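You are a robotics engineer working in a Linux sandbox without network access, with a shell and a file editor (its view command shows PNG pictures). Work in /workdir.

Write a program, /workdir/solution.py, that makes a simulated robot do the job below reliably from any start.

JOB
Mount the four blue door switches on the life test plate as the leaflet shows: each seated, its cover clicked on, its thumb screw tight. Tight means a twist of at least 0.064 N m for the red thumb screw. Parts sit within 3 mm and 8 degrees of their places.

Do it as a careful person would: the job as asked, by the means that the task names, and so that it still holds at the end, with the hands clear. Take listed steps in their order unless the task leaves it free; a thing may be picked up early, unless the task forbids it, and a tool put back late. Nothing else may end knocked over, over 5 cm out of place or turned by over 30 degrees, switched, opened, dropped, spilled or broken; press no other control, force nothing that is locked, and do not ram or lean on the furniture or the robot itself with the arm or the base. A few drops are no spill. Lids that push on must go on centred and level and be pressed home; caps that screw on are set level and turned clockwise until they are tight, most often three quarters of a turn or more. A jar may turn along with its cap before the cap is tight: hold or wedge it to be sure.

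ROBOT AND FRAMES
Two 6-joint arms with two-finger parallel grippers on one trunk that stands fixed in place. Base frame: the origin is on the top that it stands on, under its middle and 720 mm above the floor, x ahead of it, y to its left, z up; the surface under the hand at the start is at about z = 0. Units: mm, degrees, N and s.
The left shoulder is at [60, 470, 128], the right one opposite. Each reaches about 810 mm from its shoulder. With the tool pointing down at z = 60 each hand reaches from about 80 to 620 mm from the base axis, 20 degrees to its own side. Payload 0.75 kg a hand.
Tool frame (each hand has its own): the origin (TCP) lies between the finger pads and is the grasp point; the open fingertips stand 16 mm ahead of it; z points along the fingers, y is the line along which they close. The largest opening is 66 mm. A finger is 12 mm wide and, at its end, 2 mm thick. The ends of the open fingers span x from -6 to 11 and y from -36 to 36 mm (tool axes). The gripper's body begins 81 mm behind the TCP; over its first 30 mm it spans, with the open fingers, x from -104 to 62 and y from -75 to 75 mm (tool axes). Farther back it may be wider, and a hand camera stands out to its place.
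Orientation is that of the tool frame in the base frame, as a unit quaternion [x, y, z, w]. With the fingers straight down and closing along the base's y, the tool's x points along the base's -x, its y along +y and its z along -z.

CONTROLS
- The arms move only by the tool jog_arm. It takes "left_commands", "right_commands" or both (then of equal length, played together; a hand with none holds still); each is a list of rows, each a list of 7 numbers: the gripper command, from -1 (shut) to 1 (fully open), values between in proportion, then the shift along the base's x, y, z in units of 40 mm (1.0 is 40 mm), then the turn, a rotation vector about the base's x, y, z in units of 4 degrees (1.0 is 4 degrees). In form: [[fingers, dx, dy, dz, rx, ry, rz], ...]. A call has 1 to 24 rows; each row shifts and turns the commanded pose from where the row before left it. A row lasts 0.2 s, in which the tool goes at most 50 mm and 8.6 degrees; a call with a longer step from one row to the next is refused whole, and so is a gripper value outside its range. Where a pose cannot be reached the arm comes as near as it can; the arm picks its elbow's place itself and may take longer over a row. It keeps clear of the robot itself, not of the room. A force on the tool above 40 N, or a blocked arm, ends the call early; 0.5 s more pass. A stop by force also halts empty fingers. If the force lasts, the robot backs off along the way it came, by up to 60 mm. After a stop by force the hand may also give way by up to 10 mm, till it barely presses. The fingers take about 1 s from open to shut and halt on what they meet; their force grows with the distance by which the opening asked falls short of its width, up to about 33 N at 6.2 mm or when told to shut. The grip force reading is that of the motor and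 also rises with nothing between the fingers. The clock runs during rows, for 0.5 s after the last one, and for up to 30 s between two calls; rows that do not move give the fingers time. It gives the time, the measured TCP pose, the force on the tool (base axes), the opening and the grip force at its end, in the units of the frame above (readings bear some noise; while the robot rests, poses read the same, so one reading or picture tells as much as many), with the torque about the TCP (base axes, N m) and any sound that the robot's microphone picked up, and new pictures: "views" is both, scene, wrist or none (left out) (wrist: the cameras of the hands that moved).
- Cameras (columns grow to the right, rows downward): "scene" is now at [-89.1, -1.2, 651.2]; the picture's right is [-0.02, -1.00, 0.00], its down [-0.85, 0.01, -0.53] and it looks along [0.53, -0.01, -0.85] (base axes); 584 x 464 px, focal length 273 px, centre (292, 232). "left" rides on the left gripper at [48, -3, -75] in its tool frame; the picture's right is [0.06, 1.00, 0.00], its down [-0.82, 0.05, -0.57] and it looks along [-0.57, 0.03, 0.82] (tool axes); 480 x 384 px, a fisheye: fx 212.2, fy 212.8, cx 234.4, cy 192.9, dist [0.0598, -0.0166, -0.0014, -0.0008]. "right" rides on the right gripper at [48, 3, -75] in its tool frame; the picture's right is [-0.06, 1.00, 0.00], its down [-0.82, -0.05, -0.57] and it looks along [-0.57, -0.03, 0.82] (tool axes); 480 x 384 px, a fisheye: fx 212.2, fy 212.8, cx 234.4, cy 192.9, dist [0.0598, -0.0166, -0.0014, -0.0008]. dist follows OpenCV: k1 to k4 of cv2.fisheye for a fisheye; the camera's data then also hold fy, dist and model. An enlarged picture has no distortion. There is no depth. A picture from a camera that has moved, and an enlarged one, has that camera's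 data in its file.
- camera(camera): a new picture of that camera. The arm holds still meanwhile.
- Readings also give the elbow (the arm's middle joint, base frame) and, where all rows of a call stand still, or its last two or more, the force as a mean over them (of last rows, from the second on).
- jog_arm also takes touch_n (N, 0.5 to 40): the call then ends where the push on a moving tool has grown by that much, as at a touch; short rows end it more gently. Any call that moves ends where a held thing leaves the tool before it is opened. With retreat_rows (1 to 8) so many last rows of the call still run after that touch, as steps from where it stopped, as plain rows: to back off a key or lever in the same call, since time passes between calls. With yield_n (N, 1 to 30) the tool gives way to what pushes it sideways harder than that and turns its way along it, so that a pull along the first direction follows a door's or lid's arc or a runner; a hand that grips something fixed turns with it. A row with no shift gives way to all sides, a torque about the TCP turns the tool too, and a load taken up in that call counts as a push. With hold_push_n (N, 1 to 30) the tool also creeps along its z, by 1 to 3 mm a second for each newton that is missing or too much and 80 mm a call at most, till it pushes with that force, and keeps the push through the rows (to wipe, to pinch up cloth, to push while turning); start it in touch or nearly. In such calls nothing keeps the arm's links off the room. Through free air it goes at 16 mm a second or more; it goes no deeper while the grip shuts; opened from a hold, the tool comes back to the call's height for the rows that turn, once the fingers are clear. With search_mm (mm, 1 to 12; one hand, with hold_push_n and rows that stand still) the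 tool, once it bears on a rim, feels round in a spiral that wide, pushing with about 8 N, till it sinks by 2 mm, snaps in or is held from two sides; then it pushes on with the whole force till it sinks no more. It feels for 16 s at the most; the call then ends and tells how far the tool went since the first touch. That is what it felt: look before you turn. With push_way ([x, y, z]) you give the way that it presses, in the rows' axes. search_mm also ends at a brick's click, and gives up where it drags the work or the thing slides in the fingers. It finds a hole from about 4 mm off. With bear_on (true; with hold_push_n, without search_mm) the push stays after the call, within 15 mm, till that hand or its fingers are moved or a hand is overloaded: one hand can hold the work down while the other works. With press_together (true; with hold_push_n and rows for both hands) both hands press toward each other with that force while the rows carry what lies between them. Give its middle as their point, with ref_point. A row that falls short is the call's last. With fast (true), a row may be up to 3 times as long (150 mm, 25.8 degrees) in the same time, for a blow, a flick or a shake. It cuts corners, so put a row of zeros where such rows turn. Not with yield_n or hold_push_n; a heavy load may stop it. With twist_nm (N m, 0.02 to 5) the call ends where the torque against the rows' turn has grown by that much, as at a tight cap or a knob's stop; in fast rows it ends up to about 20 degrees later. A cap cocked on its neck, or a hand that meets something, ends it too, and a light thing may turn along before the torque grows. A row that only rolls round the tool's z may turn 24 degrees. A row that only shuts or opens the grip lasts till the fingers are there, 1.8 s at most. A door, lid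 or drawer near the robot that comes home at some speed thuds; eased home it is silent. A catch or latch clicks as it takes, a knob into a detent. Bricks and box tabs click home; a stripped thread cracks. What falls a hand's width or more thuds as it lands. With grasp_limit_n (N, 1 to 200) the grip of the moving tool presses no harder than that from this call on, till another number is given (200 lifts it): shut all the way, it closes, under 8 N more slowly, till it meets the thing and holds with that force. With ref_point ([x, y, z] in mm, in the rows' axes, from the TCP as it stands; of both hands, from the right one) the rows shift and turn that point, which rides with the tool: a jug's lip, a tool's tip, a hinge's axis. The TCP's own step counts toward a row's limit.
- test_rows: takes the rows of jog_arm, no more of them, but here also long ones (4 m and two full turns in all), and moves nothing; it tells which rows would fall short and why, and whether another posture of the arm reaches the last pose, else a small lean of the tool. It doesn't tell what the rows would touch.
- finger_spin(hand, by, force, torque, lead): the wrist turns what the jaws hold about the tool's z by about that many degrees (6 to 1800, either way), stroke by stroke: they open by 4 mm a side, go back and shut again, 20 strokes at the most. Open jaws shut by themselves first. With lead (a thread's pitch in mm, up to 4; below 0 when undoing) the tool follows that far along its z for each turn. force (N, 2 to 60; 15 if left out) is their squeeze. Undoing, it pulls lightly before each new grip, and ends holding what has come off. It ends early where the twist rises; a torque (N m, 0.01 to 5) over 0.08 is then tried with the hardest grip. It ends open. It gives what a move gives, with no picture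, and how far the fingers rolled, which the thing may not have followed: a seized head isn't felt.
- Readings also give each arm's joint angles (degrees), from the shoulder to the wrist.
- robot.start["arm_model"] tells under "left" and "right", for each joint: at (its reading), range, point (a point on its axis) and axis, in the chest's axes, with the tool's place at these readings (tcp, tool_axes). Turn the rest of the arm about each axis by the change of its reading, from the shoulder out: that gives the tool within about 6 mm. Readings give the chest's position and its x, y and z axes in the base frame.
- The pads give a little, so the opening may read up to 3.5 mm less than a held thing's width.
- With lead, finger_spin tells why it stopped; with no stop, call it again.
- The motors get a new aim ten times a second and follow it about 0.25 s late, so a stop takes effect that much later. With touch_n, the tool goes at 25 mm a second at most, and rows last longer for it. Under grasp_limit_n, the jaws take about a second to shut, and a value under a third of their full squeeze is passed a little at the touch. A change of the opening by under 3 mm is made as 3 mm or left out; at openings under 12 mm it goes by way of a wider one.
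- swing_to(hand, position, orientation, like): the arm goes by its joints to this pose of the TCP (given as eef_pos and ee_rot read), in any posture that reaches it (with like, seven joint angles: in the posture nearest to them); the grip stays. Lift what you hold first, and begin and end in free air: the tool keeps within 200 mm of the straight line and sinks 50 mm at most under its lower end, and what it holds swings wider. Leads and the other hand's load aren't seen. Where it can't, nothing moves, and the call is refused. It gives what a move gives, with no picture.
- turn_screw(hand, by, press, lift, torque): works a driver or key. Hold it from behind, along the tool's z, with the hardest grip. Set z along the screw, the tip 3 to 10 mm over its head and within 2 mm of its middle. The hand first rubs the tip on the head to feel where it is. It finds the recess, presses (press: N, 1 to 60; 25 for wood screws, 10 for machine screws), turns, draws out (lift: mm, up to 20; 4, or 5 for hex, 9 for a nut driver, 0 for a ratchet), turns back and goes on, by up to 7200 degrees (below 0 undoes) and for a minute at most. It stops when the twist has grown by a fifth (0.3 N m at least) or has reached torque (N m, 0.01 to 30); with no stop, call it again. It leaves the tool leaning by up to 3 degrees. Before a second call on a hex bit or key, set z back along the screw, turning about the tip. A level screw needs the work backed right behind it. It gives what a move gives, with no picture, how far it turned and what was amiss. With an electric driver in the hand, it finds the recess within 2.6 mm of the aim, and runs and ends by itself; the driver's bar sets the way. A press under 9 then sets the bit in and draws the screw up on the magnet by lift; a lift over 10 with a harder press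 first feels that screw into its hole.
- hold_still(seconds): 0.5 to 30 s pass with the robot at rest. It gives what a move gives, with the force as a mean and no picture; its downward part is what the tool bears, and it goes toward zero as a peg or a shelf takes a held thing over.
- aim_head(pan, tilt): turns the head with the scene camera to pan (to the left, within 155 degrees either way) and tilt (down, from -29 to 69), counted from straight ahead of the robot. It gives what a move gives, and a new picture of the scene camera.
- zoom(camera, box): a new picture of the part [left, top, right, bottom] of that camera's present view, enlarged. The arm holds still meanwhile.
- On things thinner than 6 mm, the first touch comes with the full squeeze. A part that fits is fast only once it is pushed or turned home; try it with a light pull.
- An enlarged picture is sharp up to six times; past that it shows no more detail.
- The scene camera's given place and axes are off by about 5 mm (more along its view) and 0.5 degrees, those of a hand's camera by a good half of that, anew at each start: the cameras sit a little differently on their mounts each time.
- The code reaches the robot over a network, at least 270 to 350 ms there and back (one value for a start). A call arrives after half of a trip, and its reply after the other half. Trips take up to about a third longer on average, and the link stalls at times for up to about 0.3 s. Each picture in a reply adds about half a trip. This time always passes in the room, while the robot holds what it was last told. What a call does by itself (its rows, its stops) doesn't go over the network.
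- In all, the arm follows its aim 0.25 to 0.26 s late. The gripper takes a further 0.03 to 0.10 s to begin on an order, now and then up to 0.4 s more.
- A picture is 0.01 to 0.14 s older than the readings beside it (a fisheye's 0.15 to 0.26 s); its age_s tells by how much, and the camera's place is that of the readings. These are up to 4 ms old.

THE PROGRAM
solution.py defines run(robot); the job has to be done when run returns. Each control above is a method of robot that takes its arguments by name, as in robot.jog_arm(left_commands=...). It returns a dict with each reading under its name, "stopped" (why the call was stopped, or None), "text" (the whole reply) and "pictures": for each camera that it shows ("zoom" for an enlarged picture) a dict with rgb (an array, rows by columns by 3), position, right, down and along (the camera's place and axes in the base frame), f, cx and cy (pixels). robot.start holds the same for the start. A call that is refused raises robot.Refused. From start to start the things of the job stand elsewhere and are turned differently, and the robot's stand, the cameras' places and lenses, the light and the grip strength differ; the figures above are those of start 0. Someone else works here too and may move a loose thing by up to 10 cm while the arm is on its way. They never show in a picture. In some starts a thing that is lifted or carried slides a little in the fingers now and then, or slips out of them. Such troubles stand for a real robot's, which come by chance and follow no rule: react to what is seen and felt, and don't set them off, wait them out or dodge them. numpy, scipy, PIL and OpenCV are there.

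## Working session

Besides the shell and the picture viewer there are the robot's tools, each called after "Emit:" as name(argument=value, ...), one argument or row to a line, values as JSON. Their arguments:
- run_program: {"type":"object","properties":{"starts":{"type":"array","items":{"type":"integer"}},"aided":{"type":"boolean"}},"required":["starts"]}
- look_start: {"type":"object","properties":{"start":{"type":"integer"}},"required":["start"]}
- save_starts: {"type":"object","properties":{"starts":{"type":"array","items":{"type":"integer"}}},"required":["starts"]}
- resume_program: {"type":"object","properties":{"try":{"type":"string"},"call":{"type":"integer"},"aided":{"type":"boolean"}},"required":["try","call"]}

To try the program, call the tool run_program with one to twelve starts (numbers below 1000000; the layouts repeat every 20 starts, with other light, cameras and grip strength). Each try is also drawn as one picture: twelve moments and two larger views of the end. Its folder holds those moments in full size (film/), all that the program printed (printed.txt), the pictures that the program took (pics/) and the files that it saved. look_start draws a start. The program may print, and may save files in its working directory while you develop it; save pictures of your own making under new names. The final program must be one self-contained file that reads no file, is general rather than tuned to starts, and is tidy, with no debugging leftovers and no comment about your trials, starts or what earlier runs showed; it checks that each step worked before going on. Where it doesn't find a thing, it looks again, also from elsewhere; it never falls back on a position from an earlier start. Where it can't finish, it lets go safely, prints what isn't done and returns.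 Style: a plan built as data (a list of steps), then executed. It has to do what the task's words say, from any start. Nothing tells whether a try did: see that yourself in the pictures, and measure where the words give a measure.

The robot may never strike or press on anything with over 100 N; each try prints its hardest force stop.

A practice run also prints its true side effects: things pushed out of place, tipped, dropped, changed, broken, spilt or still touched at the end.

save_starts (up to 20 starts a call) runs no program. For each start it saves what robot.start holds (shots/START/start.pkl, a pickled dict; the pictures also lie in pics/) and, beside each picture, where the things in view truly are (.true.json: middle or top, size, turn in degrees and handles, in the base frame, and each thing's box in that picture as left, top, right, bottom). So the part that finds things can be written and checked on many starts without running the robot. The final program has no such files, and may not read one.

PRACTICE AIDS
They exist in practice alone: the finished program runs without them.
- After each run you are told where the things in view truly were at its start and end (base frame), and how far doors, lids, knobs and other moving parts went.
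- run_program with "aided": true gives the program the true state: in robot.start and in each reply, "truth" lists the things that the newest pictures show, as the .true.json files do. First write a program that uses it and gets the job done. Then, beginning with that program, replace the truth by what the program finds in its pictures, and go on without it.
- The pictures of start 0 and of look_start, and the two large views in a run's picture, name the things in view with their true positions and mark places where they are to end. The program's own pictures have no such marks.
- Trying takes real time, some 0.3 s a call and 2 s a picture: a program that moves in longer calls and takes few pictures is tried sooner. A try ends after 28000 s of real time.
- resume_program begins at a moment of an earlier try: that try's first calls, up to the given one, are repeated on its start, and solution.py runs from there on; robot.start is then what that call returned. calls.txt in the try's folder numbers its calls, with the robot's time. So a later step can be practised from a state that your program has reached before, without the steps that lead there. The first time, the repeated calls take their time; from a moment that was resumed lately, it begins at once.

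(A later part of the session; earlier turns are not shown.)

```bash
cd /workdir && ls && wc -l src/*.py && cat src/a_geometry.py src/b_body.py src/c_models.py
```

```text
dev
mk.sh
mont.py
pics
runs
shots
snap
solution.py
src
start0
   84 src/a_geometry.py
  112 src/b_body.py
  122 src/c_models.py
  250 src/d_vision.py
  241 src/e_arm.py
  196 src/f_survey.py
  257 src/g_plan.py
  397 src/h_job.py
 1659 total
import itertools
from collections import Counter
from collections.abc import Callable
from dataclasses import dataclass, replace
from functools import cache, cached_property, partial

import cv2
import numpy as np
from numpy.linalg import inv, norm
from scipy.optimize import least_squares
from scipy.spatial import ConvexHull
from scipy.spatial.transform import Rotation

cv2.setNumThreads(1)


# ---------------------------------------------------------------- geometry (mm, degrees)

UP = np.array([0.0, 0.0, 1.0])


def rot(vector):
    """Rotation matrix of a rotation vector."""
    return cv2.Rodrigues(np.radians(np.asarray(vector, float)))[0]


def rotvec(matrix):
    return Rotation.from_matrix(matrix[:3, :3]).as_rotvec(degrees=True)


def pose(rotation=np.eye(3), position=(0, 0, 0)):
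    matrix = np.eye(4)
    matrix[:3, :3], matrix[:3, 3] = rotation, position
    return matrix


def shift(x=0.0, y=0.0, z=0.0):
    return pose(position=(x, y, z))


def turn(x=0.0, y=0.0, z=0.0):
    return pose(rot((x, y, z)))


def twist(values):
    """The pose given by a shift and a rotation vector."""
    return pose(rot(values[3:]), values[:3])


def apply(frame, points):
    return np.asarray(points, float) @ frame[:3, :3].T + frame[:3, 3]


def unit(vectors):
    return vectors / np.maximum(norm(vectors, axis=-1, keepdims=True), 1e-9)


def angle_between(a, b):
    return np.degrees(np.arccos(np.clip(unit(np.asarray(a, float)) @ unit(np.asarray(b, float)), -1, 1)))


def least_turn(a, b):
    """The smallest rotation that takes direction a to direction b."""
    return rot(unit(np.cross(a, b)) * angle_between(a, b))


def turned_about(frame, rotation, point):
    """The frame after a rotation about a point."""
    return shift(*point) @ pose(rotation) @ shift(*-np.asarray(point)) @ frame


def gap(a, b):
    """Distance and angle between two poses."""
    return norm(a[:3, 3] - b[:3, 3]), norm(rotvec(a[:3, :3] @ b[:3, :3].T))


def close(frames, other, distance, angle):
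    """Which of the poses lie within a distance and an angle of another."""
    cosine = ((frames[..., :3, :3] * other[:3, :3]).sum((-1, -2)) - 1) / 2
    return (norm(frames[..., :3, 3] - other[:3, 3], axis=-1) < distance) & (cosine > np.cos(np.radians(angle)))


def blend(a, b, share):
    return pose(rot(rotvec(b[:3, :3] @ a[:3, :3].T) * share) @ a[:3, :3], a[:3, 3] + (b[:3, 3] - a[:3, 3]) * share)


# ---------------------------------------------------------------- solid models

ANY, BLUE, RED, GREEN, DARK, GREY, STEEL, MIRROR = range(8)   # what a surface looks like


def box(x0, x1, y0, y1, z0, z1):
    return np.array(list(itertools.product((x0, x1), (y0, y1), (z0, z1))), float)


def arc(x, y, radius, start=0, span=360, count=24):
    angles = np.radians(start + np.linspace(0, span, count, endpoint=span < 360))
    return np.c_[x + radius * np.cos(angles), y + radius * np.sin(angles)]


def at_height(outline, z):
    return np.c_[outline, np.full(len(outline), z)]


def prism(outline, z0, z1):
    return np.vstack([at_height(outline, z0), at_height(outline, z1)])


def lathe(x, y, *profile, count=24):
    """Corners of a round solid about a vertical axis; the profile lists (radius, z)."""
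    return np.vstack([at_height(arc(x, y, radius, count=count), z) for radius, z in profile])


class Body:
    """A thing made of convex solids, (corners, stuff) each, with level rings that mark its holes."""

    def __init__(self, solids, rings=(), spacing=1.5):
        self.solids = [corners for corners, _ in solids]
        self.stuff = [stuff for _, stuff in solids]
        self.corners = np.vstack([*self.solids, *rings])
        self.planes, self.balls, edges, first = [], [], [], 0
        for corners in self.solids:
            hull = ConvexHull(corners)
            self.planes.append(np.unique(hull.equations.round(5), axis=0))
            middle = (corners.min(0) + corners.max(0)) / 2
            self.balls.append((middle, norm(corners - middle, axis=1).max()))
            for face, (triangle, others) in enumerate(zip(hull.simplices, hull.neighbors)):
                for k, other in enumerate(others):
                    normals = hull.equations[[face, other], :3]
                    if face < other and normals[0] @ normals[1] < 0.9999:
                        edges.append((*(first + np.delete(triangle, k)), normals, False))
            first += len(corners)
        for ring in rings:
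            edges += [(first + k, first + (k + 1) % len(ring), np.array([UP, UP]), True) for k in range(len(ring))]
            first += len(ring)
        samples = []
        for i, j, normals, is_ring in edges:
            length = norm(self.corners[j] - self.corners[i])
            count = max(1, round(length / spacing))
            samples += [(i, j, (k + 0.5) / count, length / count, normals, is_ring) for k in range(count)]
        self.i, self.j, self.share, self.length, self.normals, self.is_ring = map(np.array, zip(*samples))
        run = self.corners[self.j] - self.corners[self.i]
        self.points, self.tangents = self.corners[self.i] + run * self.share[:, None], unit(run)
        self.sharp = self.is_ring | ((self.normals[:, 0] * self.normals[:, 1]).sum(1) < 0.85)
        self.low, self.high = self.corners.min(0), self.corners.max(0)
        self.middle, self.bounds = (self.low + self.high) / 2, box(*np.c_[self.low, self.high].ravel())

    def cast(self, origin, rays):
        """Range, stuff and surface normal of what each unit ray meets first."""
        ranges, stuff, normals = np.full(len(rays), np.inf), np.full(len(rays), ANY), np.zeros((len(rays), 3))
        for planes, (middle, radius), material in zip(self.planes, self.balls, self.stuff):
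            offset = middle - origin
            near = np.flatnonzero(offset @ offset - (rays @ offset) ** 2 <= radius ** 2)
            if not len(near):
                continue
            slope = rays[near] @ planes[:, :3].T
            slope[np.abs(slope) < 1e-9] = 1e-9
            reach = -(planes[:, :3] @ origin + planes[:, 3]) / slope
            entries = np.where(slope < 0, reach, -np.inf)
            entry = entries.max(1)
            hit = (entry < np.where(slope > 0, reach, np.inf).min(1)) & (entry > 0) & (entry < ranges[near])
            near = near[hit]
            ranges[near], stuff[near], normals[near] = entry[hit], material, planes[entries[hit].argmax(1), :3]
        return ranges, stuff, normals

    def distance(self, points, most=30.0):
        """How far each point lies outside, up to most; below zero inside."""
        distances = np.full(len(points), most)
        near = np.flatnonzero((np.abs(points - self.middle) < (self.high - self.low) / 2 + most).all(1))
        for planes in self.planes if len(near) else ():
            distances[near] = np.minimum(distances[near], (points[near] @ planes[:, :3].T + planes[:, 3]).max(1))
        return distances

    def outline(self, eye, screens=()):
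        """Edge samples that an eye sees past the screens, (body, pose) each, and the stuff on their two sides."""
        sight = self.points - eye
        facing = np.einsum("nkd,nd->nk", self.normals, sight) < 0
        index = np.flatnonzero(np.where(self.sharp, facing.any(1), facing[:, 0] != facing[:, 1]))
        ranges, rays = norm(sight[index], axis=1), unit(sight[index])
        across = np.cross(rays, self.tangents[index])
        keep = (self.cast(eye, rays)[0] > ranges - 0.4) & (norm(across, axis=1) > 0.3)
        for body, frame in screens:
            keep &= body.cast(apply(inv(frame), eye), rays @ frame[:3, :3])[0] > ranges
        index, across = index[keep], unit(across[keep])
        sides = np.vstack([sight[index] - 0.3 * across, sight[index] + 0.3 * across])
        ranges, stuff, normals = (v.reshape(2, len(index), *v.shape[1:]) for v in self.cast(eye, unit(sides)))
        creased = ((normals[0] * normals[1]).sum(1) < 0.85) & (stuff[0] != MIRROR) & (stuff[0] != DARK)
        stepped = np.abs(np.minimum(ranges[0], 1e4) - np.minimum(ranges[1], 1e4)) > 2.5
        keep = self.is_ring[index] | (stuff[0] != stuff[1]) | ((stuff[0] != ANY) & (creased | stepped))
        stuff[:, self.is_ring[index]] = ANY
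        return index[keep], across[keep], stuff[:, keep]


def near(things, point, reach):
    """Those of the things, (body, pose) each, that come within reach of a point."""
    return [(body, frame) for body, frame in things if body.distance(apply(inv(frame), [point]), reach)[0] < reach]


# ---------------------------------------------------------------- the things of the job
# A switch, a cover and a station have their origin under the plunger and x toward the screw hole.
# A screw has its origin at the tip and z toward the head. Fixtures have theirs on the bench.

HOLE = 27.5     # from the plunger to the screw hole
STATIONS = {"RR": -78, "RL": -26, "FR": 26, "FL": 78}   # along the plate's y
X, Y, Z = np.eye(3)


@dataclass
class Pinch:
    """Two opposite faces by which a part can be held."""
    centre: tuple
    axis: np.ndarray
    width: float
    depth: float    # how far the fingertips should reach past the centre


@dataclass(eq=False)
class Kind:
    """One of the three kinds of parts."""
    name: str
    body: Body
    colour: int
    leans: dict         # turns from upright in which it may rest, and how unlikely and unhandy each is
    pinches: list       # it is mounted by the first
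    home: np.ndarray    # its pose at a station
    most_tilt: float    # of the hand that mounts it
    blind: tuple    # the side from which a camera sees little of it, and what it costs to hold it so
    spins: tuple = (0,)     # turns about its z that leave it the same

    def resting(self, lean, step=15):
        """Its poses on the bench with its middle over the origin, at every step of a full turn."""
        frame = pose(rot(lean)) @ shift(*-self.body.middle)
        return np.array([shift(z=-self.lowest(frame)) @ turn(z=yaw) @ frame for yaw in range(0, 360, step)])

    def lowest(self, frame):
        return apply(frame, self.body.corners)[:, 2].min()

    def alike(self, frame):
        """All the poses that look the same as this one."""
        if len(self.spins) > 1:
            frame = frame @ turn(z=np.degrees(np.arctan2(frame[2, 1], frame[2, 0])))
        return np.array([frame @ turn(z=spin) for spin in self.spins])


@dataclass(eq=False)
class Part:
    kind: Kind
    frame: np.ndarray

    @property
    def middle(self):
        return apply(self.frame, self.kind.body.middle)


def make_switch():
    tab = np.vstack([[[-8.45, -8.5], [-8.45, 8.5]], arc(27.3, 0, 8.5, -90, 180, 11)])
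    return Body([(box(-7, 5.35, -6.35, 6.35, 0, 25.1), BLUE),
                 (box(5.35, 8.7, -6.35, 6.35, 9.2, 25.1), BLUE),
                 (box(8.7, 16.4, -6.35, 6.35, 6.8, 25.1), BLUE),
                 (prism(tab, 25.1, 26.4), MIRROR),
                 (box(-7.25, 13.7, -7.15, 7.15, 26.4, 28), BLUE),
                 (lathe(0, 0, (2.7, 28), (2.7, 39.3), count=16), DARK)],
                [at_height(arc(HOLE, 0, 3.75, count=14), 26.4)])


def make_cover():
    rear = np.vstack([arc(-6.4, 6.5, 4.5, 90, 90, 6), arc(-6.4, -6.5, 4.5, 180, 90, 6), [[14, -11], [14, 11]]])
    front = np.vstack([[[14, -11], [14, 11]], arc(27.25, 0, 11, -90, 180, 13)])
    return Body([(prism(rear, 0, 5.45), GREY),
                 (prism(front, 0, 7.1), GREY),
                 (lathe(0, 0, (9.3, 5.45), (10.7, 9.4), (5.2, 14.7)), GREY),
                 (lathe(0, 0, (5, 14.7), (5, 18.5), count=20), GREY)],
                [at_height(arc(27.4, 0, 5, count=18), 7.1)])


def make_screw():
    return Body([(lathe(0, 0, (1.8, 0), (1.8, 10.5), count=12), STEEL),
                 (lathe(0, 0, (7, 10.5), (7, 12.2)), STEEL),
                 (lathe(0, 0, (4.5, 12.2), (4.5, 24.6), count=16), STEEL),
                 (lathe(0, 0, (9.1, 24.6), (9.95, 25.4), (9.95, 35.8), (9.1, 36.6), count=32), RED)])


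def make_plate():
    solids, rings = [(box(-33.6, 53, -111.2, 111.2, 0, 11.7), STEEL)], []
    solids += [(lathe(x, y, (4.1, 11.7), (4.1, 15.9), count=12), DARK) for x in (-25.1, 44.8) for y in (-103, 103)]
    for y in STATIONS.values():
        loops = [at_height([[x0, y - w], [x1, y - w], [x1, y + w], [x0, y + w]], z) for x0, x1, w, z in (
            (-11.7, 20.75, 11.9, 11.7), (-11.7, 20.75, 11.9, 27.8), (-8.8, 18.6, 8.65, 27.8),
            (-7.3, 17.1, 7.15, 26.3), (-7.3, 17.1, 7.15, 11.7))]
        solids += [(np.vstack([loop[[k, (k + 1) % 4]] for loop in loops]), GREEN) for k in range(4)]
        solids += [(box(5.9, 17.1, y - 7.15, y + 7.15, 11.7, 19.7), GREEN),
                   (lathe(HOLE, y, (5.15, 11.7), (5.15, 38.2), count=16), MIRROR)]
        rings.append(at_height(arc(HOLE, y, 3.25, count=12), 38.2))
    return Body(solids, rings, spacing=2)


def make_fingers(opening):
    """The ends of both fingers, in the tool frame."""
    wedge = np.vstack([box(-1.7, 8.4, 0, 1.6, 16, 16), box(-16.2, 15.7, 3.95, 20.5, -24, -24)])[::2] + [0, opening / 2, 0]
    return Body([(wedge * [1, side, 1], DARK) for side in (1, -1)])


SWITCH = Kind("switch", make_switch(), BLUE, {(0, 29, 0): 0, (0, 0, 0): 0, (85, 0, 0): 0.05, (-85, 0, 0): 0.05, (0, 159, 0): 0.15},
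              [Pinch((6, 0, 25.7), Y, 17, 7.7), Pinch((13.7, 0, 25.7), X, 44.3, 5)], shift(0.2, 0, 13.1), 21, ((0.47, 0, 0.88), 8))
COVER = Kind("cover", make_cover(), GREY, {(0, 0, 0): 0, (90, 0, 0): 0.04, (-90, 0, 0): 0.04, (0, 161, 0): 0.08},
             [Pinch((9, 0, 5), Y, 22, 3.8), Pinch((13.7, 0, 4.5), X, 49.2, 3.3)], shift(0.2, 0, 37.8), 11, (Z, 0))
SCREW = Kind("screw", make_screw(), RED, {(0, -90, 0): 0, (0, 180, 0): 0.05},
             [Pinch((0, 0, 30.6), Y, 20, 5), Pinch((0, 0, 18.3), Z, 36.6, 5)], shift(HOLE + 0.3, 0, 37.5), 61,
             (Z, 50), tuple(range(0, 360, 15)))
KINDS = (SWITCH, COVER, SCREW)

PLATE = make_plate()
HOLDER = Body([(box(-16, 16, -80, 80, 0, 16), DARK)], spacing=3)
CARRIER = Body([(box(-25, 25, -88, 88, 0, 16), DARK)], spacing=3)
LEAFLET = Body([(np.vstack([box(0, 153, -210, 210, 0, 0), box(153, 153, -210, 210, 265, 265)]), STEEL)], spacing=10)
POLE = Body([(lathe(0, 0, (53, 0), (53, 8)), DARK), (box(-32, 30, -37, 37, 0, 70), DARK),
             (np.vstack([lathe(0, 0, (20, 60)), lathe(-70, 0, (20, 360))]), DARK)], spacing=10)
ARM_BASE = Body([(lathe(0, 0, (110, 0), (110, 20)), DARK), (lathe(0, 0, (75, 0), (75, 150)), DARK)], spacing=10)
```

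```bash
cd /workdir && cat src/d_vision.py src/e_arm.py
```

```text
# ---------------------------------------------------------------- pictures and pose fitting

def ramp(values, low, high):
    return np.clip((values - low) / (high - low), 0, 1)


def camera_pose(data):
    axes = np.array([data["right"], data["down"], data["along"]], float).T
    return pose(Rotation.from_matrix(axes).as_matrix(), data["position"])


class Picture:
    """An undistorted picture; frame is the camera's pose in the space in which things are located."""

    def __init__(self, rgb, f, centre, frame, bright=None):
        self.rgb, self.f, self.centre, self.frame = np.asarray(rgb, np.uint8), f, centre, frame
        self.size = np.array(self.rgb.shape[1::-1])
        self.bright = bright or max(np.percentile(self.rgb[::4, ::4].max(2), 80), 60)
        self._blurred = {}

    @classmethod
    def of(cls, data, frame=None):
        return cls(data["rgb"], data["f"], np.array([data["cx"], data["cy"]]) - 0.5, camera_pose(data) if frame is None else frame)

    def around(self, points, margin):
        """The part of the picture that shows these points, with a margin in mm."""
        pixels, margin = self.project(points), margin * self.scale(np.mean(points, 0))
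        low = np.clip(pixels.min(0) - margin, 0, self.size - 24).astype(int)
        high = np.clip(pixels.max(0) + margin, low + 24, self.size).astype(int)
        return Picture(self.rgb[low[1]:high[1], low[0]:high[0]], self.f, self.centre - low, self.frame, self.bright)

    def within(self, frame):
        """The same picture, for locating things in that frame."""
        return Picture(self.rgb, self.f, self.centre, inv(frame) @ self.frame, self.bright)

    def halved(self):
        rgb = cv2.resize(self.rgb, None, fx=0.5, fy=0.5, interpolation=cv2.INTER_AREA)
        return Picture(rgb, self.f / 2, (self.centre - 0.5) / 2, self.frame, self.bright)

    @cached_property
    def stuff(self):
        """How much each pixel looks like each kind of stuff."""
        smooth = self.blurred(0.8)
        red, green, blue = np.moveaxis(np.log(smooth + 6), 2, 0)
        stuff = np.ones((8, *red.shape), np.float32)
        stuff[BLUE] = ramp(blue - green, 0.33, 0.5) * ramp(blue - red, 0.4, 0.6)
        stuff[RED] = ramp(red - green, 0.45, 0.8)
        stuff[GREEN] = ramp(green - np.maximum(red, blue), 0.08, 0.24)
        plain = 1 - stuff[BLUE:DARK].max(0)
        stuff[DARK] = plain * ramp(smooth.max(2) / self.bright, 0.65, 0.4)
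        stuff[GREY] = plain * ramp(blue - red, 0.45, 0.25)
        stuff[[STEEL, MIRROR]] = 0.3 + 0.7 * plain
        return stuff

    @cached_property
    def shade(self):
        """How bright each pixel is, compared with the bare bench around it."""
        brightness, plain = self.blurred(1.0).mean(2), self.stuff[GREY] > 0.5
        usual = np.median(brightness[plain]) if plain.any() else self.bright
        bench = cv2.medianBlur(np.where(plain & (brightness > 0.6 * usual), brightness, usual).astype(np.uint8), 61)
        return brightness / np.maximum(bench, 1)

    def covered(self, things):
        """The pixels in which these things, (body, pose) each, should show."""
        mask = np.zeros(self.rgb.shape[:2], np.uint8)
        for body, frame in things:
            for corners in body.solids:
                if apply(inv(self.frame) @ frame, corners)[:, 2].min() > 10:
                    cv2.fillConvexPoly(mask, cv2.convexHull(self.project(apply(frame, corners)).round().astype(np.int32)), 1)
        return cv2.dilate(mask, np.ones((5, 5))) > 0

    def blurred(self, sigma):
        sigma = round(2 ** (round(2 * np.log2(sigma)) / 2), 2)
        if sigma not in self._blurred:
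            self._blurred[sigma] = cv2.GaussianBlur(self.rgb.astype(np.float32), (0, 0), sigma)
        return self._blurred[sigma]

    def project(self, points):
        local = apply(inv(self.frame), points)
        return local[..., :2] / np.maximum(local[..., 2:], 1) * self.f + self.centre

    def holds(self, pixels, margin=3):
        return ((pixels >= margin) & (pixels < self.size - margin)).all(-1)

    def rays(self, pixels):
        return unit(np.insert((np.asarray(pixels) - self.centre) / self.f, 2, 1, axis=-1)) @ self.frame[:3, :3].T

    def on_level(self, pixel, z):
        """The point at height z that shows at a pixel."""
        ray = self.rays(pixel)
        return self.frame[:3, 3] + ray * (z - self.frame[2, 3]) / ray[2]

    def scale(self, point):
        """Pixels per mm at a point."""
        return self.f / max(apply(inv(self.frame), point)[2], 1)


def lookup(image, pixels):
    pixels = pixels.astype(np.float32)
    return cv2.remap(image, pixels[..., 0], pixels[..., 1], cv2.INTER_LINEAR, borderMode=cv2.BORDER_REPLICATE)


class Trace:
    """The edges of a body that a picture should show, and where it does show them."""

    def __init__(self, picture, body, frame, screens=()):
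        eye = apply(inv(frame), picture.frame[:3, 3])
        index, across, stuff = body.outline(eye, [(other, inv(frame) @ place) for other, place in screens])
        keep = picture.holds(picture.project(apply(frame, body.points[index])))
        self.picture, self.body = picture, body
        self.index, self.across, self.stuff = index[keep], across[keep], stuff[:, keep]
        self.points = body.points[self.index]
        plain = (self.stuff[0] == self.stuff[1]) & (self.stuff[0] != ANY)
        self.weight = body.length[self.index] * np.where(plain, 0.5, 1.0)
        self.scale = picture.scale(apply(frame, body.middle))
        self.lay(frame)

    def lay(self, frame):
        def project(points):
            return self.picture.project(apply(frame, points))
        self.pixels = project(self.points)
        self.tangent = unit(project(self.points + 0.1 * self.body.tangents[self.index]) - self.pixels)
        self.normal = self.tangent[:, ::-1] * [-1, 1]
        self.normal *= np.sign(((project(self.points + 0.1 * self.across) - self.pixels) * self.normal).sum(1))[:, None]

    def match(self, frame, spread):
        """Seek each edge along its normal; spread (pixels) is how far off it is likely to be."""
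        self.lay(frame)
        step = max(0.7, spread / 4)
        offsets = np.arange(-13, 14) * step
        line = self.pixels[:, None] + self.normal[:, None] * offsets[:, None]
        image = self.picture.blurred(max(0.7, 0.6 * step))
        aside = self.tangent[:, None] * max(1.5, step, 0.35 * self.scale)
        colour = sum(lookup(image, line + k * aside) for k in (-1, 0, 1)) / 3
        contrast = np.zeros(line.shape[:2])
        contrast[:, 1:-1] = norm(colour[:, 2:] - colour[:, :-2], axis=2)
        relative = contrast / (norm(colour, axis=2) + 40)
        score = np.maximum(relative - 0.008, 0) / (relative + 0.03)
        reach = int(np.clip(round(2.2 / step), 2, 3))
        for material in np.unique(self.stuff[self.stuff != ANY]):
            likeness = lookup(self.picture.stuff[material], line)
            for side, roll in ((0, reach), (1, -reach)):
                shown = np.roll(likeness, roll, 1)
                own, other = self.stuff[side] == material, self.stuff[1 - side] == material
                score[own] *= 0.1 + 0.9 * shown[own]
                if material in (BLUE, RED, GREEN):
                    score[other & ~own] *= 1 - 0.85 * shown[other & ~own]
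        score *= (contrast >= np.roll(contrast, 1, 1)) & (contrast > np.roll(contrast, -1, 1))
        score[:, :reach] = score[:, -reach:] = 0
        odds = (score * np.exp(-0.5 * (offsets / (1.5 * spread)) ** 2)) ** 2
        best = odds.argmax(1).clip(1, len(offsets) - 2)
        rows = np.arange(len(best))
        before, peak, after = (contrast[rows, best + k] for k in (-1, 0, 1))
        self.offset = offsets[best] + step * np.clip(0.5 * (after - before) / (2 * peak - before - after + 1e-6), -1, 1)
        self.target = self.pixels + self.normal * self.offset[:, None]
        self.strength = score[rows, best]
        self.trust = self.weight * self.strength * (odds[rows, best] / (odds.sum(1) + 1e-9)) ** 2

    def equations(self, frame, pivot):
        """Each edge's miss in pixels, and its change with a shift and a turn about the pivot."""
        camera = self.picture.frame
        world = apply(frame, self.points)
        local = apply(inv(camera), world)
        flat = local[:, :2] / local[:, 2:]
        miss = ((self.target - flat * self.picture.f - self.picture.centre) * self.normal).sum(1)
        slope = np.c_[self.normal, -(self.normal * flat).sum(1)] * (self.picture.f / local[:, 2:]) @ camera[:3, :3].T
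        return miss, np.c_[slope, np.radians(np.cross(world - pivot, slope))]

    @property
    def tolerance(self):
        return max(0.8, 0.22 * self.scale)


@dataclass
class Fit:
    frame: np.ndarray
    quality: float = 0.0    # share of the expected edges that were found in place; less where few are in view


def fit(picture, body, guess, spread=3.0, sigma=(10, 10, 10, 10, 10, 10), screens=()):
    """Refine a body's pose on a picture's edges.

    spread is how far off the guess may look (mm); sigma weighs the pull toward the guess (mm and degrees).
    """
    frame, stiffness = guess, np.diag(1 / np.square(sigma))
    trace = Trace(picture, body, frame, screens)
    spreads = np.geomspace(max(spread * trace.scale, 2.0), 1.5 * trace.tolerance, 4 + int(min(spread, 4)))
    for k, pixels in enumerate(spreads):
        if k in (2, len(spreads) - 1):
            trace = Trace(picture, body, frame, screens)
        if len(trace.index) < 10:
            return Fit(guess)
        trace.match(frame, pixels)
        for width in (1.5 * pixels, pixels, 0.7 * pixels):
            pivot = apply(frame, body.middle)
            miss, slope = trace.equations(frame, pivot)
            weight = trace.trust / (1 + (miss / width) ** 2) ** 2 / (3 * width ** 2)
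            drift = np.r_[apply(guess, body.middle) - pivot, rotvec(guess[:3, :3] @ frame[:3, :3].T)]
            step = np.linalg.solve(slope.T @ (slope * weight[:, None]) + stiffness, slope.T @ (miss * weight) + stiffness @ drift)
            frame = shift(*step[:3]) @ turned_about(frame, rot(step[3:]), pivot)
    miss = trace.equations(frame, pivot)[0]
    found = ramp(trace.strength, 0.1, 0.45) * np.exp(-0.5 * (miss / trace.tolerance) ** 2)
    return Fit(frame, found @ trace.weight / max(trace.weight.sum(), 150))


def search(picture, body, frames, radius, screens=(), keep=4):
    """Slide each of the poses across the picture by up to radius (mm); the best, as (score, pixel shift, pose)."""
    scale = picture.scale(apply(frames[0], body.middle))
    shrink = min(1.0, 1.3 / scale)
    image = cv2.resize(picture.blurred(max(0.7, 0.4 / shrink)), None, fx=shrink, fy=shrink, interpolation=cv2.INTER_AREA)
    level = norm(image, axis=2) + 40
    dx, dy = (cv2.Sobel(image, cv2.CV_32F, *order) / 4 / level[..., None] for order in ((1, 0), (0, 1)))
    whole = np.sqrt((dx ** 2 + dy ** 2).sum(2)) + 1e-6
    layers = []
    for heading in np.arange(8) * np.pi / 8:
        along = norm(dx * np.cos(heading) + dy * np.sin(heading), axis=2)
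        layers.append(cv2.dilate(((along / whole) ** 4 * ramp(whole, 0.015, 0.09)).astype(np.float32), np.ones((3, 3))))
    layers += [cv2.resize(layer, image.shape[1::-1], interpolation=cv2.INTER_AREA) for layer in picture.stuff]
    reach = int(radius * scale * shrink) + 1
    layers = np.pad(np.array(layers), ((0, 0), (reach, reach), (reach, reach)), constant_values=0.2)
    windows = np.lib.stride_tricks.sliding_window_view(layers, (2 * reach + 1, 2 * reach + 1), axis=(1, 2))

    def votes(layer, pixels, weight):
        u, v = np.clip(np.rint((pixels + 0.5) * shrink - 0.5).astype(int), 0, np.array(image.shape[1::-1]) - 1).T
        return np.tensordot(weight.astype(np.float32), windows[layer, v, u], 1)

    found = []
    for frame in frames:
        trace = Trace(picture, body, frame, screens)
        if len(trace.index) < 10:
            continue
        heading = np.rint(np.arctan2(trace.normal[:, 1], trace.normal[:, 0]) * 8 / np.pi).astype(int) % 8
        score = votes(heading, trace.pixels, trace.weight)
        for side, sign in ((0, -1), (1, 1)):
            border = (trace.stuff[side] != trace.stuff[1 - side]) & np.isin(trace.stuff[side], (BLUE, RED, GREEN))
            inward = sign * trace.normal[border] * max(scale, 1.5)
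            for way in (1, -1) if border.any() else ():
                score += way * votes(8 + trace.stuff[side][border], trace.pixels[border] + way * inward, trace.weight[border])
        score /= trace.weight.sum() ** 0.75
        v, u = np.unravel_index(score.argmax(), score.shape)
        found.append((score[v, u], (np.array([u, v]) - reach) / shrink, frame))
    return sorted(found, key=lambda item: -item[0])[:keep]


def slid_level(picture, body, frame, pixels):
    """The pose moved at its own height so that it shows shifted by so many pixels."""
    middle = apply(frame, body.middle)
    return shift(*(picture.on_level(picture.project(middle) + pixels, middle[2]) - middle)) @ frame


# ---------------------------------------------------------------- the arms

UPPER_ARM, FOREARM, HAND, ELBOW_BEND = 305.94, 300.0, 199.7, 11.31
SAG = np.array([0, 0.215, 0.17, 0.95, 0.62, 0])             # how far a joint sags, degrees for each N m of weight
FRICTION = np.array([0.29, 0.145, 0.25, 0.12, 0.12, 0.27])  # how far it trails its aim, degrees
LOAD_FRICTION = np.array([0, 0.093, 0.093, 0.2, 0.2, 0])    # and how much farther for each N m
ERROR_SPREAD = np.array([1.5, 0.8, 0.8, 3, 2, 2.5, 6, 6, 6, 0.7, 0.7, 0.7, 0.5, 0.5, 0.5, 0.3, 0.3, 0.3])
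STOPS = np.array([76.7, *[np.inf] * 5])     # farther in, the arm would meet the trunk
BENCH_MIDDLE = np.array([280.0, 50, 0])
DOWN = turn(y=180)


class Trouble(Exception):
    """A step did not work out; the scene has to be looked at anew."""


class Tight(Trouble):
    """A turn of the wrist met more twist than it was allowed to."""


class Linkage:
    """Kinematics of one arm."""

    def __init__(self, side):
        self.sign = 1 if side == "right" else -1
        self.shoulder = np.array([60.0, -470 * self.sign, 128])

    def links(self, joints):
        """The frames at the shoulder, the elbow, the wrist and the tool."""
        a, b, c, d, e, f = joints
        shoulder = shift(*self.shoulder) @ turn(z=self.sign * a)
        elbow = shoulder @ turn(y=b + ELBOW_BEND) @ shift(z=UPPER_ARM) @ turn(y=c - ELBOW_BEND)
        wrist = elbow @ shift(z=FOREARM) @ turn(z=self.sign * d) @ turn(y=e)
        return shoulder, elbow, wrist, wrist @ turn(z=self.sign * f) @ shift(z=HAND)

    def tool(self, joints):
        return self.links(joints)[3]

    def solve(self, tools):
        """Joint angles for a tool pose, or for an array of them."""
        x, y, z = np.moveaxis(tools[..., :3, 3] - HAND * tools[..., :3, 2] - self.shoulder, -1, 0)
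        heading, out = np.arctan2(y, x), np.hypot(x, y)
        bend = np.arccos(np.clip((out ** 2 + z ** 2 - UPPER_ARM ** 2 - FOREARM ** 2) / (2 * UPPER_ARM * FOREARM), -1, 1))
        lean = np.arctan2(out, z) - np.arctan2(FOREARM * np.sin(bend), UPPER_ARM + FOREARM * np.cos(bend))
        cos_h, sin_h, cos_p, sin_p = np.cos(heading), np.sin(heading), np.cos(lean + bend), np.sin(lean + bend)
        forearm = np.stack([cos_h * cos_p, sin_h * cos_p, -sin_p, -sin_h, cos_h, 0 * x, cos_h * sin_p, sin_h * sin_p, cos_p], -1)
        rest = forearm.reshape(*np.shape(x), 3, 3) @ tools[..., :3, :3]
        angles = [self.sign * heading, lean, bend, self.sign * np.arctan2(rest[..., 1, 2], rest[..., 0, 2]),
                  np.arccos(np.clip(rest[..., 2, 2], -1, 1)), self.sign * np.arctan2(rest[..., 2, 1], -rest[..., 2, 0])]
        return np.degrees(np.stack(angles, -1)) + [0, -ELBOW_BEND, ELBOW_BEND, 0, 0, 0]

    def jacobian(self, joints, point):
        """Shift of a point that rides with the tool (mm) and turn of the tool (degrees), per degree of each joint."""
        shoulder, elbow, wrist, _ = self.links(joints)
        hinges = ((shoulder, 2, self.sign), (shoulder, 1, 1), (elbow, 1, 1), (elbow, 2, self.sign), (wrist, 1, 1), (wrist, 2, self.sign))
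        axes = np.array([sign * frame[:3, axis] for frame, axis, sign in hinges])
        levers = np.array([point - frame[:3, 3] for frame, _, _ in hinges])
        return np.c_[np.radians(np.cross(axes, levers)), axes].T

    def lag(self, joints):
        """How far the motors must aim ahead of the joints against the arm's weight, and against friction."""
        shoulder, elbow, wrist, tool = (frame[:3, 3] for frame in self.links(joints))
        torque = np.zeros(6)
        for weight, point, count in ((5.9, (shoulder + elbow) / 2, 2), (6.9, (elbow + wrist) / 2, 4), (6.4, 0.58 * wrist + 0.42 * tool, 6)):
            torque[:count] -= weight * np.degrees(self.jacobian(joints, point)[2, :count]) / 1000
        return -SAG * torque, FRICTION + LOAD_FRICTION * np.abs(torque)


class Arm:
    """One arm, moved by its joints. Poses are true ones: the readings corrected by what the hand camera has shown."""

    def __init__(self, robot, side):
        self.robot, self.side, self.linkage = robot, side, Linkage(side)
        self.lens, self.snaps, self.grip, self.holding = robot.start["pictures"][side], 0, 1.0, False
        self.take(robot.start)
        self.aim = self.read
        self.stated_mount = inv(self.linkage.tool(self.read)) @ camera_pose(self.lens)
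        self.measured_mount = self.stated_mount
        self.sightings = []
        self.adopt(np.zeros(18))

    def take(self, reply):
        self.reply = reply
        rotation = Rotation.from_quat(reply[self.side + "_ee_rot"]).as_matrix()
        self.read = self.linkage.solve(pose(rotation, reply[self.side + "_eef_pos"]))
        self.opening = reply[self.side + "_opening"]
        self.snaps += any(line.startswith("heard") and "snap" in line for line in reply.get("text", "").splitlines())
        held, self.holding = self.holding, self.grip < -0.9 and self.opening > 5
        if held and self.grip < -0.9 and not self.holding:
            raise Trouble(f"the part slipped out of the {self.side} hand")

    def adopt(self, errors):
        """Take these as the errors of the joints' readings, of the arm's stand and of its camera's mount."""
        self.errors, self.offsets = errors, errors[:6]
        self.base = shift(*BENCH_MIDDLE) @ twist(errors[6:12]) @ shift(*-BENCH_MIDDLE)
        self.mount = twist(errors[12:]) @ self.measured_mount

    def calibrate(self, seen, known):
        """Refit the errors with one more sighting of a fixture whose pose is known."""
        self.sightings.append((self.read, inv(self.pose @ self.mount) @ seen @ inv(known)))

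        def misses(errors):
            self.adopt(errors)
            rows = [errors / ERROR_SPREAD]
            for read, view in self.sightings:
                tool = self.tool(read)
                error, spot = tool @ self.mount @ view, apply(tool, (0, 0, 50))
                rows.append(np.r_[(apply(error, spot) - spot) / 0.4, rotvec(error) / 0.2])
            return np.concatenate(rows)

        self.adopt(least_squares(misses, self.errors, method="lm", x_scale=ERROR_SPREAD, xtol=1e-4, ftol=1e-4).x)

    def tool(self, read):
        return self.base @ self.linkage.tool(read + self.offsets)

    def solve(self, tools):
        """The readings at which the tool has these poses."""
        return self.linkage.solve(inv(self.base) @ tools) - self.offsets

    @property
    def pose(self):
        return self.tool(self.read)

    @property
    def fingers(self):
        return make_fingers(self.opening), self.pose

    def between(self, start, end, mm=36.0, degrees=7.5):
        """Joint angles at even steps from start to end, each short enough for a row."""
        count = 1
        while True:
            steps = [start + (end - start) * k / count for k in range(count + 1)]
            tools = [self.linkage.tool(step) for step in steps]
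            excess = max(np.max(np.array(gap(a, b)) / (mm, degrees)) for a, b in zip(tools, tools[1:]))
            if excess <= 1 and np.abs(end - start).max() < 1.5 * degrees * count:
                return steps[1:]
            count = max(count + 1, int(count * excess))

    def rows(self, aims):
        tools = [self.linkage.tool(aim) for aim in [self.aim, *aims]]
        shifts = np.diff(np.round([tool[:3, 3] for tool in tools], 1), axis=0)    # the robot rounds shifts to 0.1 mm
        return [[self.grip, *(step / 40).tolist(), *(rotvec(b[:3, :3] @ a[:3, :3].T) / 4).tolist()]
                for step, a, b in zip(shifts, tools, tools[1:])]

    def play(self, aims, **options):
        """Send the motors through these aims, a row each."""
        for first in range(0, len(aims), 24):
            batch = aims[first:first + 24]
            self.take(self.robot.jog_arm(**{self.side + "_commands": self.rows(batch)}, **options))
            self.aim = batch[-1]
            if self.reply["stopped"] or "out of reach" in self.reply["text"]:
                reason = self.reply["stopped"] or "out of reach"
                self.anchor()
                raise (Tight if "torque" in reason else Trouble)(f"the {self.side} arm was held up ({reason})")

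    def anchor(self, aim=None):
        """Give the motors their aim outright, as rows add up small errors; without one they stop pushing."""
        self.aim = self.aim_for(self.read, 0) if aim is None else aim
        tool = self.linkage.tool(self.aim)
        self.take(self.robot.swing_to(hand=self.side, position=tool[:3, 3].round(1).tolist(),
                                      orientation=Rotation.from_matrix(tool[:3, :3]).as_quat().tolist(),
                                      like=list(self.reply[self.side + "_joint angles"])))

    def aim_for(self, wanted, way):
        """Where the motors must aim for the joints to come to rest at wanted, turning that way (-1 to 1)."""
        sag, friction = self.linkage.lag(wanted)
        return np.minimum(wanted + sag + way * friction, STOPS)

    def travel(self, postures):
        """Go through postures in free air, with a short halt at each."""
        aims, start = [self.aim], self.read
        for wanted in postures:
            aims += self.between(aims[-1], self.aim_for(wanted, np.clip((wanted - start) / 0.2, -1, 1)))
            aims.append(aims[-1])
            start = wanted
        self.play(aims[1:-1])
        self.anchor(self.aim)

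    def glide(self, goal, mm=5.0):
        """Go to a near pose in a straight line, taking up the joints' friction at once."""
        distance, angle = gap(self.pose, goal)
        count = int(max(distance / mm, angle / (0.6 * mm))) + 1
        path = self.solve(np.array([blend(self.pose, goal, k / count) for k in range(count + 1)]))
        way = np.clip((path[-1] - path[0]) / 0.2, -1, 1)
        aims = [self.aim_for(wanted, way * (1 if k else 0.8)) for k, wanted in enumerate(path)]
        self.play(self.between(self.aim, aims[0]) + aims[1:])

    def settle(self, goal, point, within=0.8, height=1.5, tries=6):
        """Glide to a pose till a point of the tool frame lies that near to its place, sideways and in height."""
        for _ in range(tries):
            self.glide(goal)
            miss = apply(self.pose, point) - apply(goal, point)
            if norm(miss[:2]) < within and abs(miss[2]) < height:
                break

    def set_opening(self, opening):
        self.grip = float(np.clip(opening / 33 - 1, -1, 1))
        self.play([self.aim])

    def push_down(self, force, rows, **options):
        """Press straight down with a force while so many rows stand still."""
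        commands = {self.side + "_commands": [[self.grip, 0, 0, 0, 0, 0, 0]] * rows}
        self.take(self.robot.jog_arm(**commands, hold_push_n=force, push_way=[0, 0, -1], **options))
        self.anchor()

    @property
    def rolled(self):
        """How far the wrist is turned clockwise, as the hand sees it."""
        return self.linkage.sign * self.read[5]

    def roll(self, angle, step, **options):
        """Turn the wrist to this angle, by so many degrees a row."""
        change = self.linkage.sign * angle - self.aim[5]
        self.play([self.aim + np.eye(6)[5] * part for part in np.linspace(0, change, int(abs(change) / step) + 2)[1:]], **options)

    def look(self, points, least=30):
        """An enlarged picture of the hand camera that takes in these points."""
        local = apply(inv(self.pose @ self.mount), points)
        local[:, 2] = np.maximum(local[:, 2], 0.4 * norm(local, axis=1))
        matrix = np.array([[self.lens["f"], 0, self.lens["cx"]], [0, self.lens["fy"], self.lens["cy"]], [0, 0, 1]])
        pixels = cv2.fisheye.distortPoints((local[:, :2] / local[:, 2:])[None], matrix, np.array(self.lens["dist"], float))[0]
        half = np.clip(np.ptp(pixels, axis=0).max() / 2, least, 130)
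        middle = np.clip((pixels.min(0) + pixels.max(0)) / 2, half + 20, np.array(self.lens["rgb"].shape[1::-1]) - half - 20)
        data = self.robot.zoom(camera=self.side, box=np.r_[middle - half, middle + half].round().astype(int).tolist())["pictures"]["zoom"]
        self.read = self.linkage.solve(camera_pose(data) @ inv(self.stated_mount))
        return Picture.of(data, self.pose @ self.mount)

    def measure_mount(self):
        """Find where the camera truly sits by the fingertips in its picture."""
        fingers, frame = self.fingers
        picture = self.look(apply(frame, box(-5, 15, -48, 48, -15, 25)))
        _, pixels, _ = search(picture, fingers, [frame], 10)[0]
        middle = apply(frame, fingers.middle)
        guess = shift(*picture.frame[:3, :2] @ pixels / picture.scale(middle)) @ frame
        found = fit(picture, fingers, guess, sigma=(5, 5, 5, 0.15, 0.15, 0.15))
        if found.quality > 0.4:
            self.measured_mount = inv(found.frame) @ picture.frame
            self.adopt(self.errors)
        return found.quality
```

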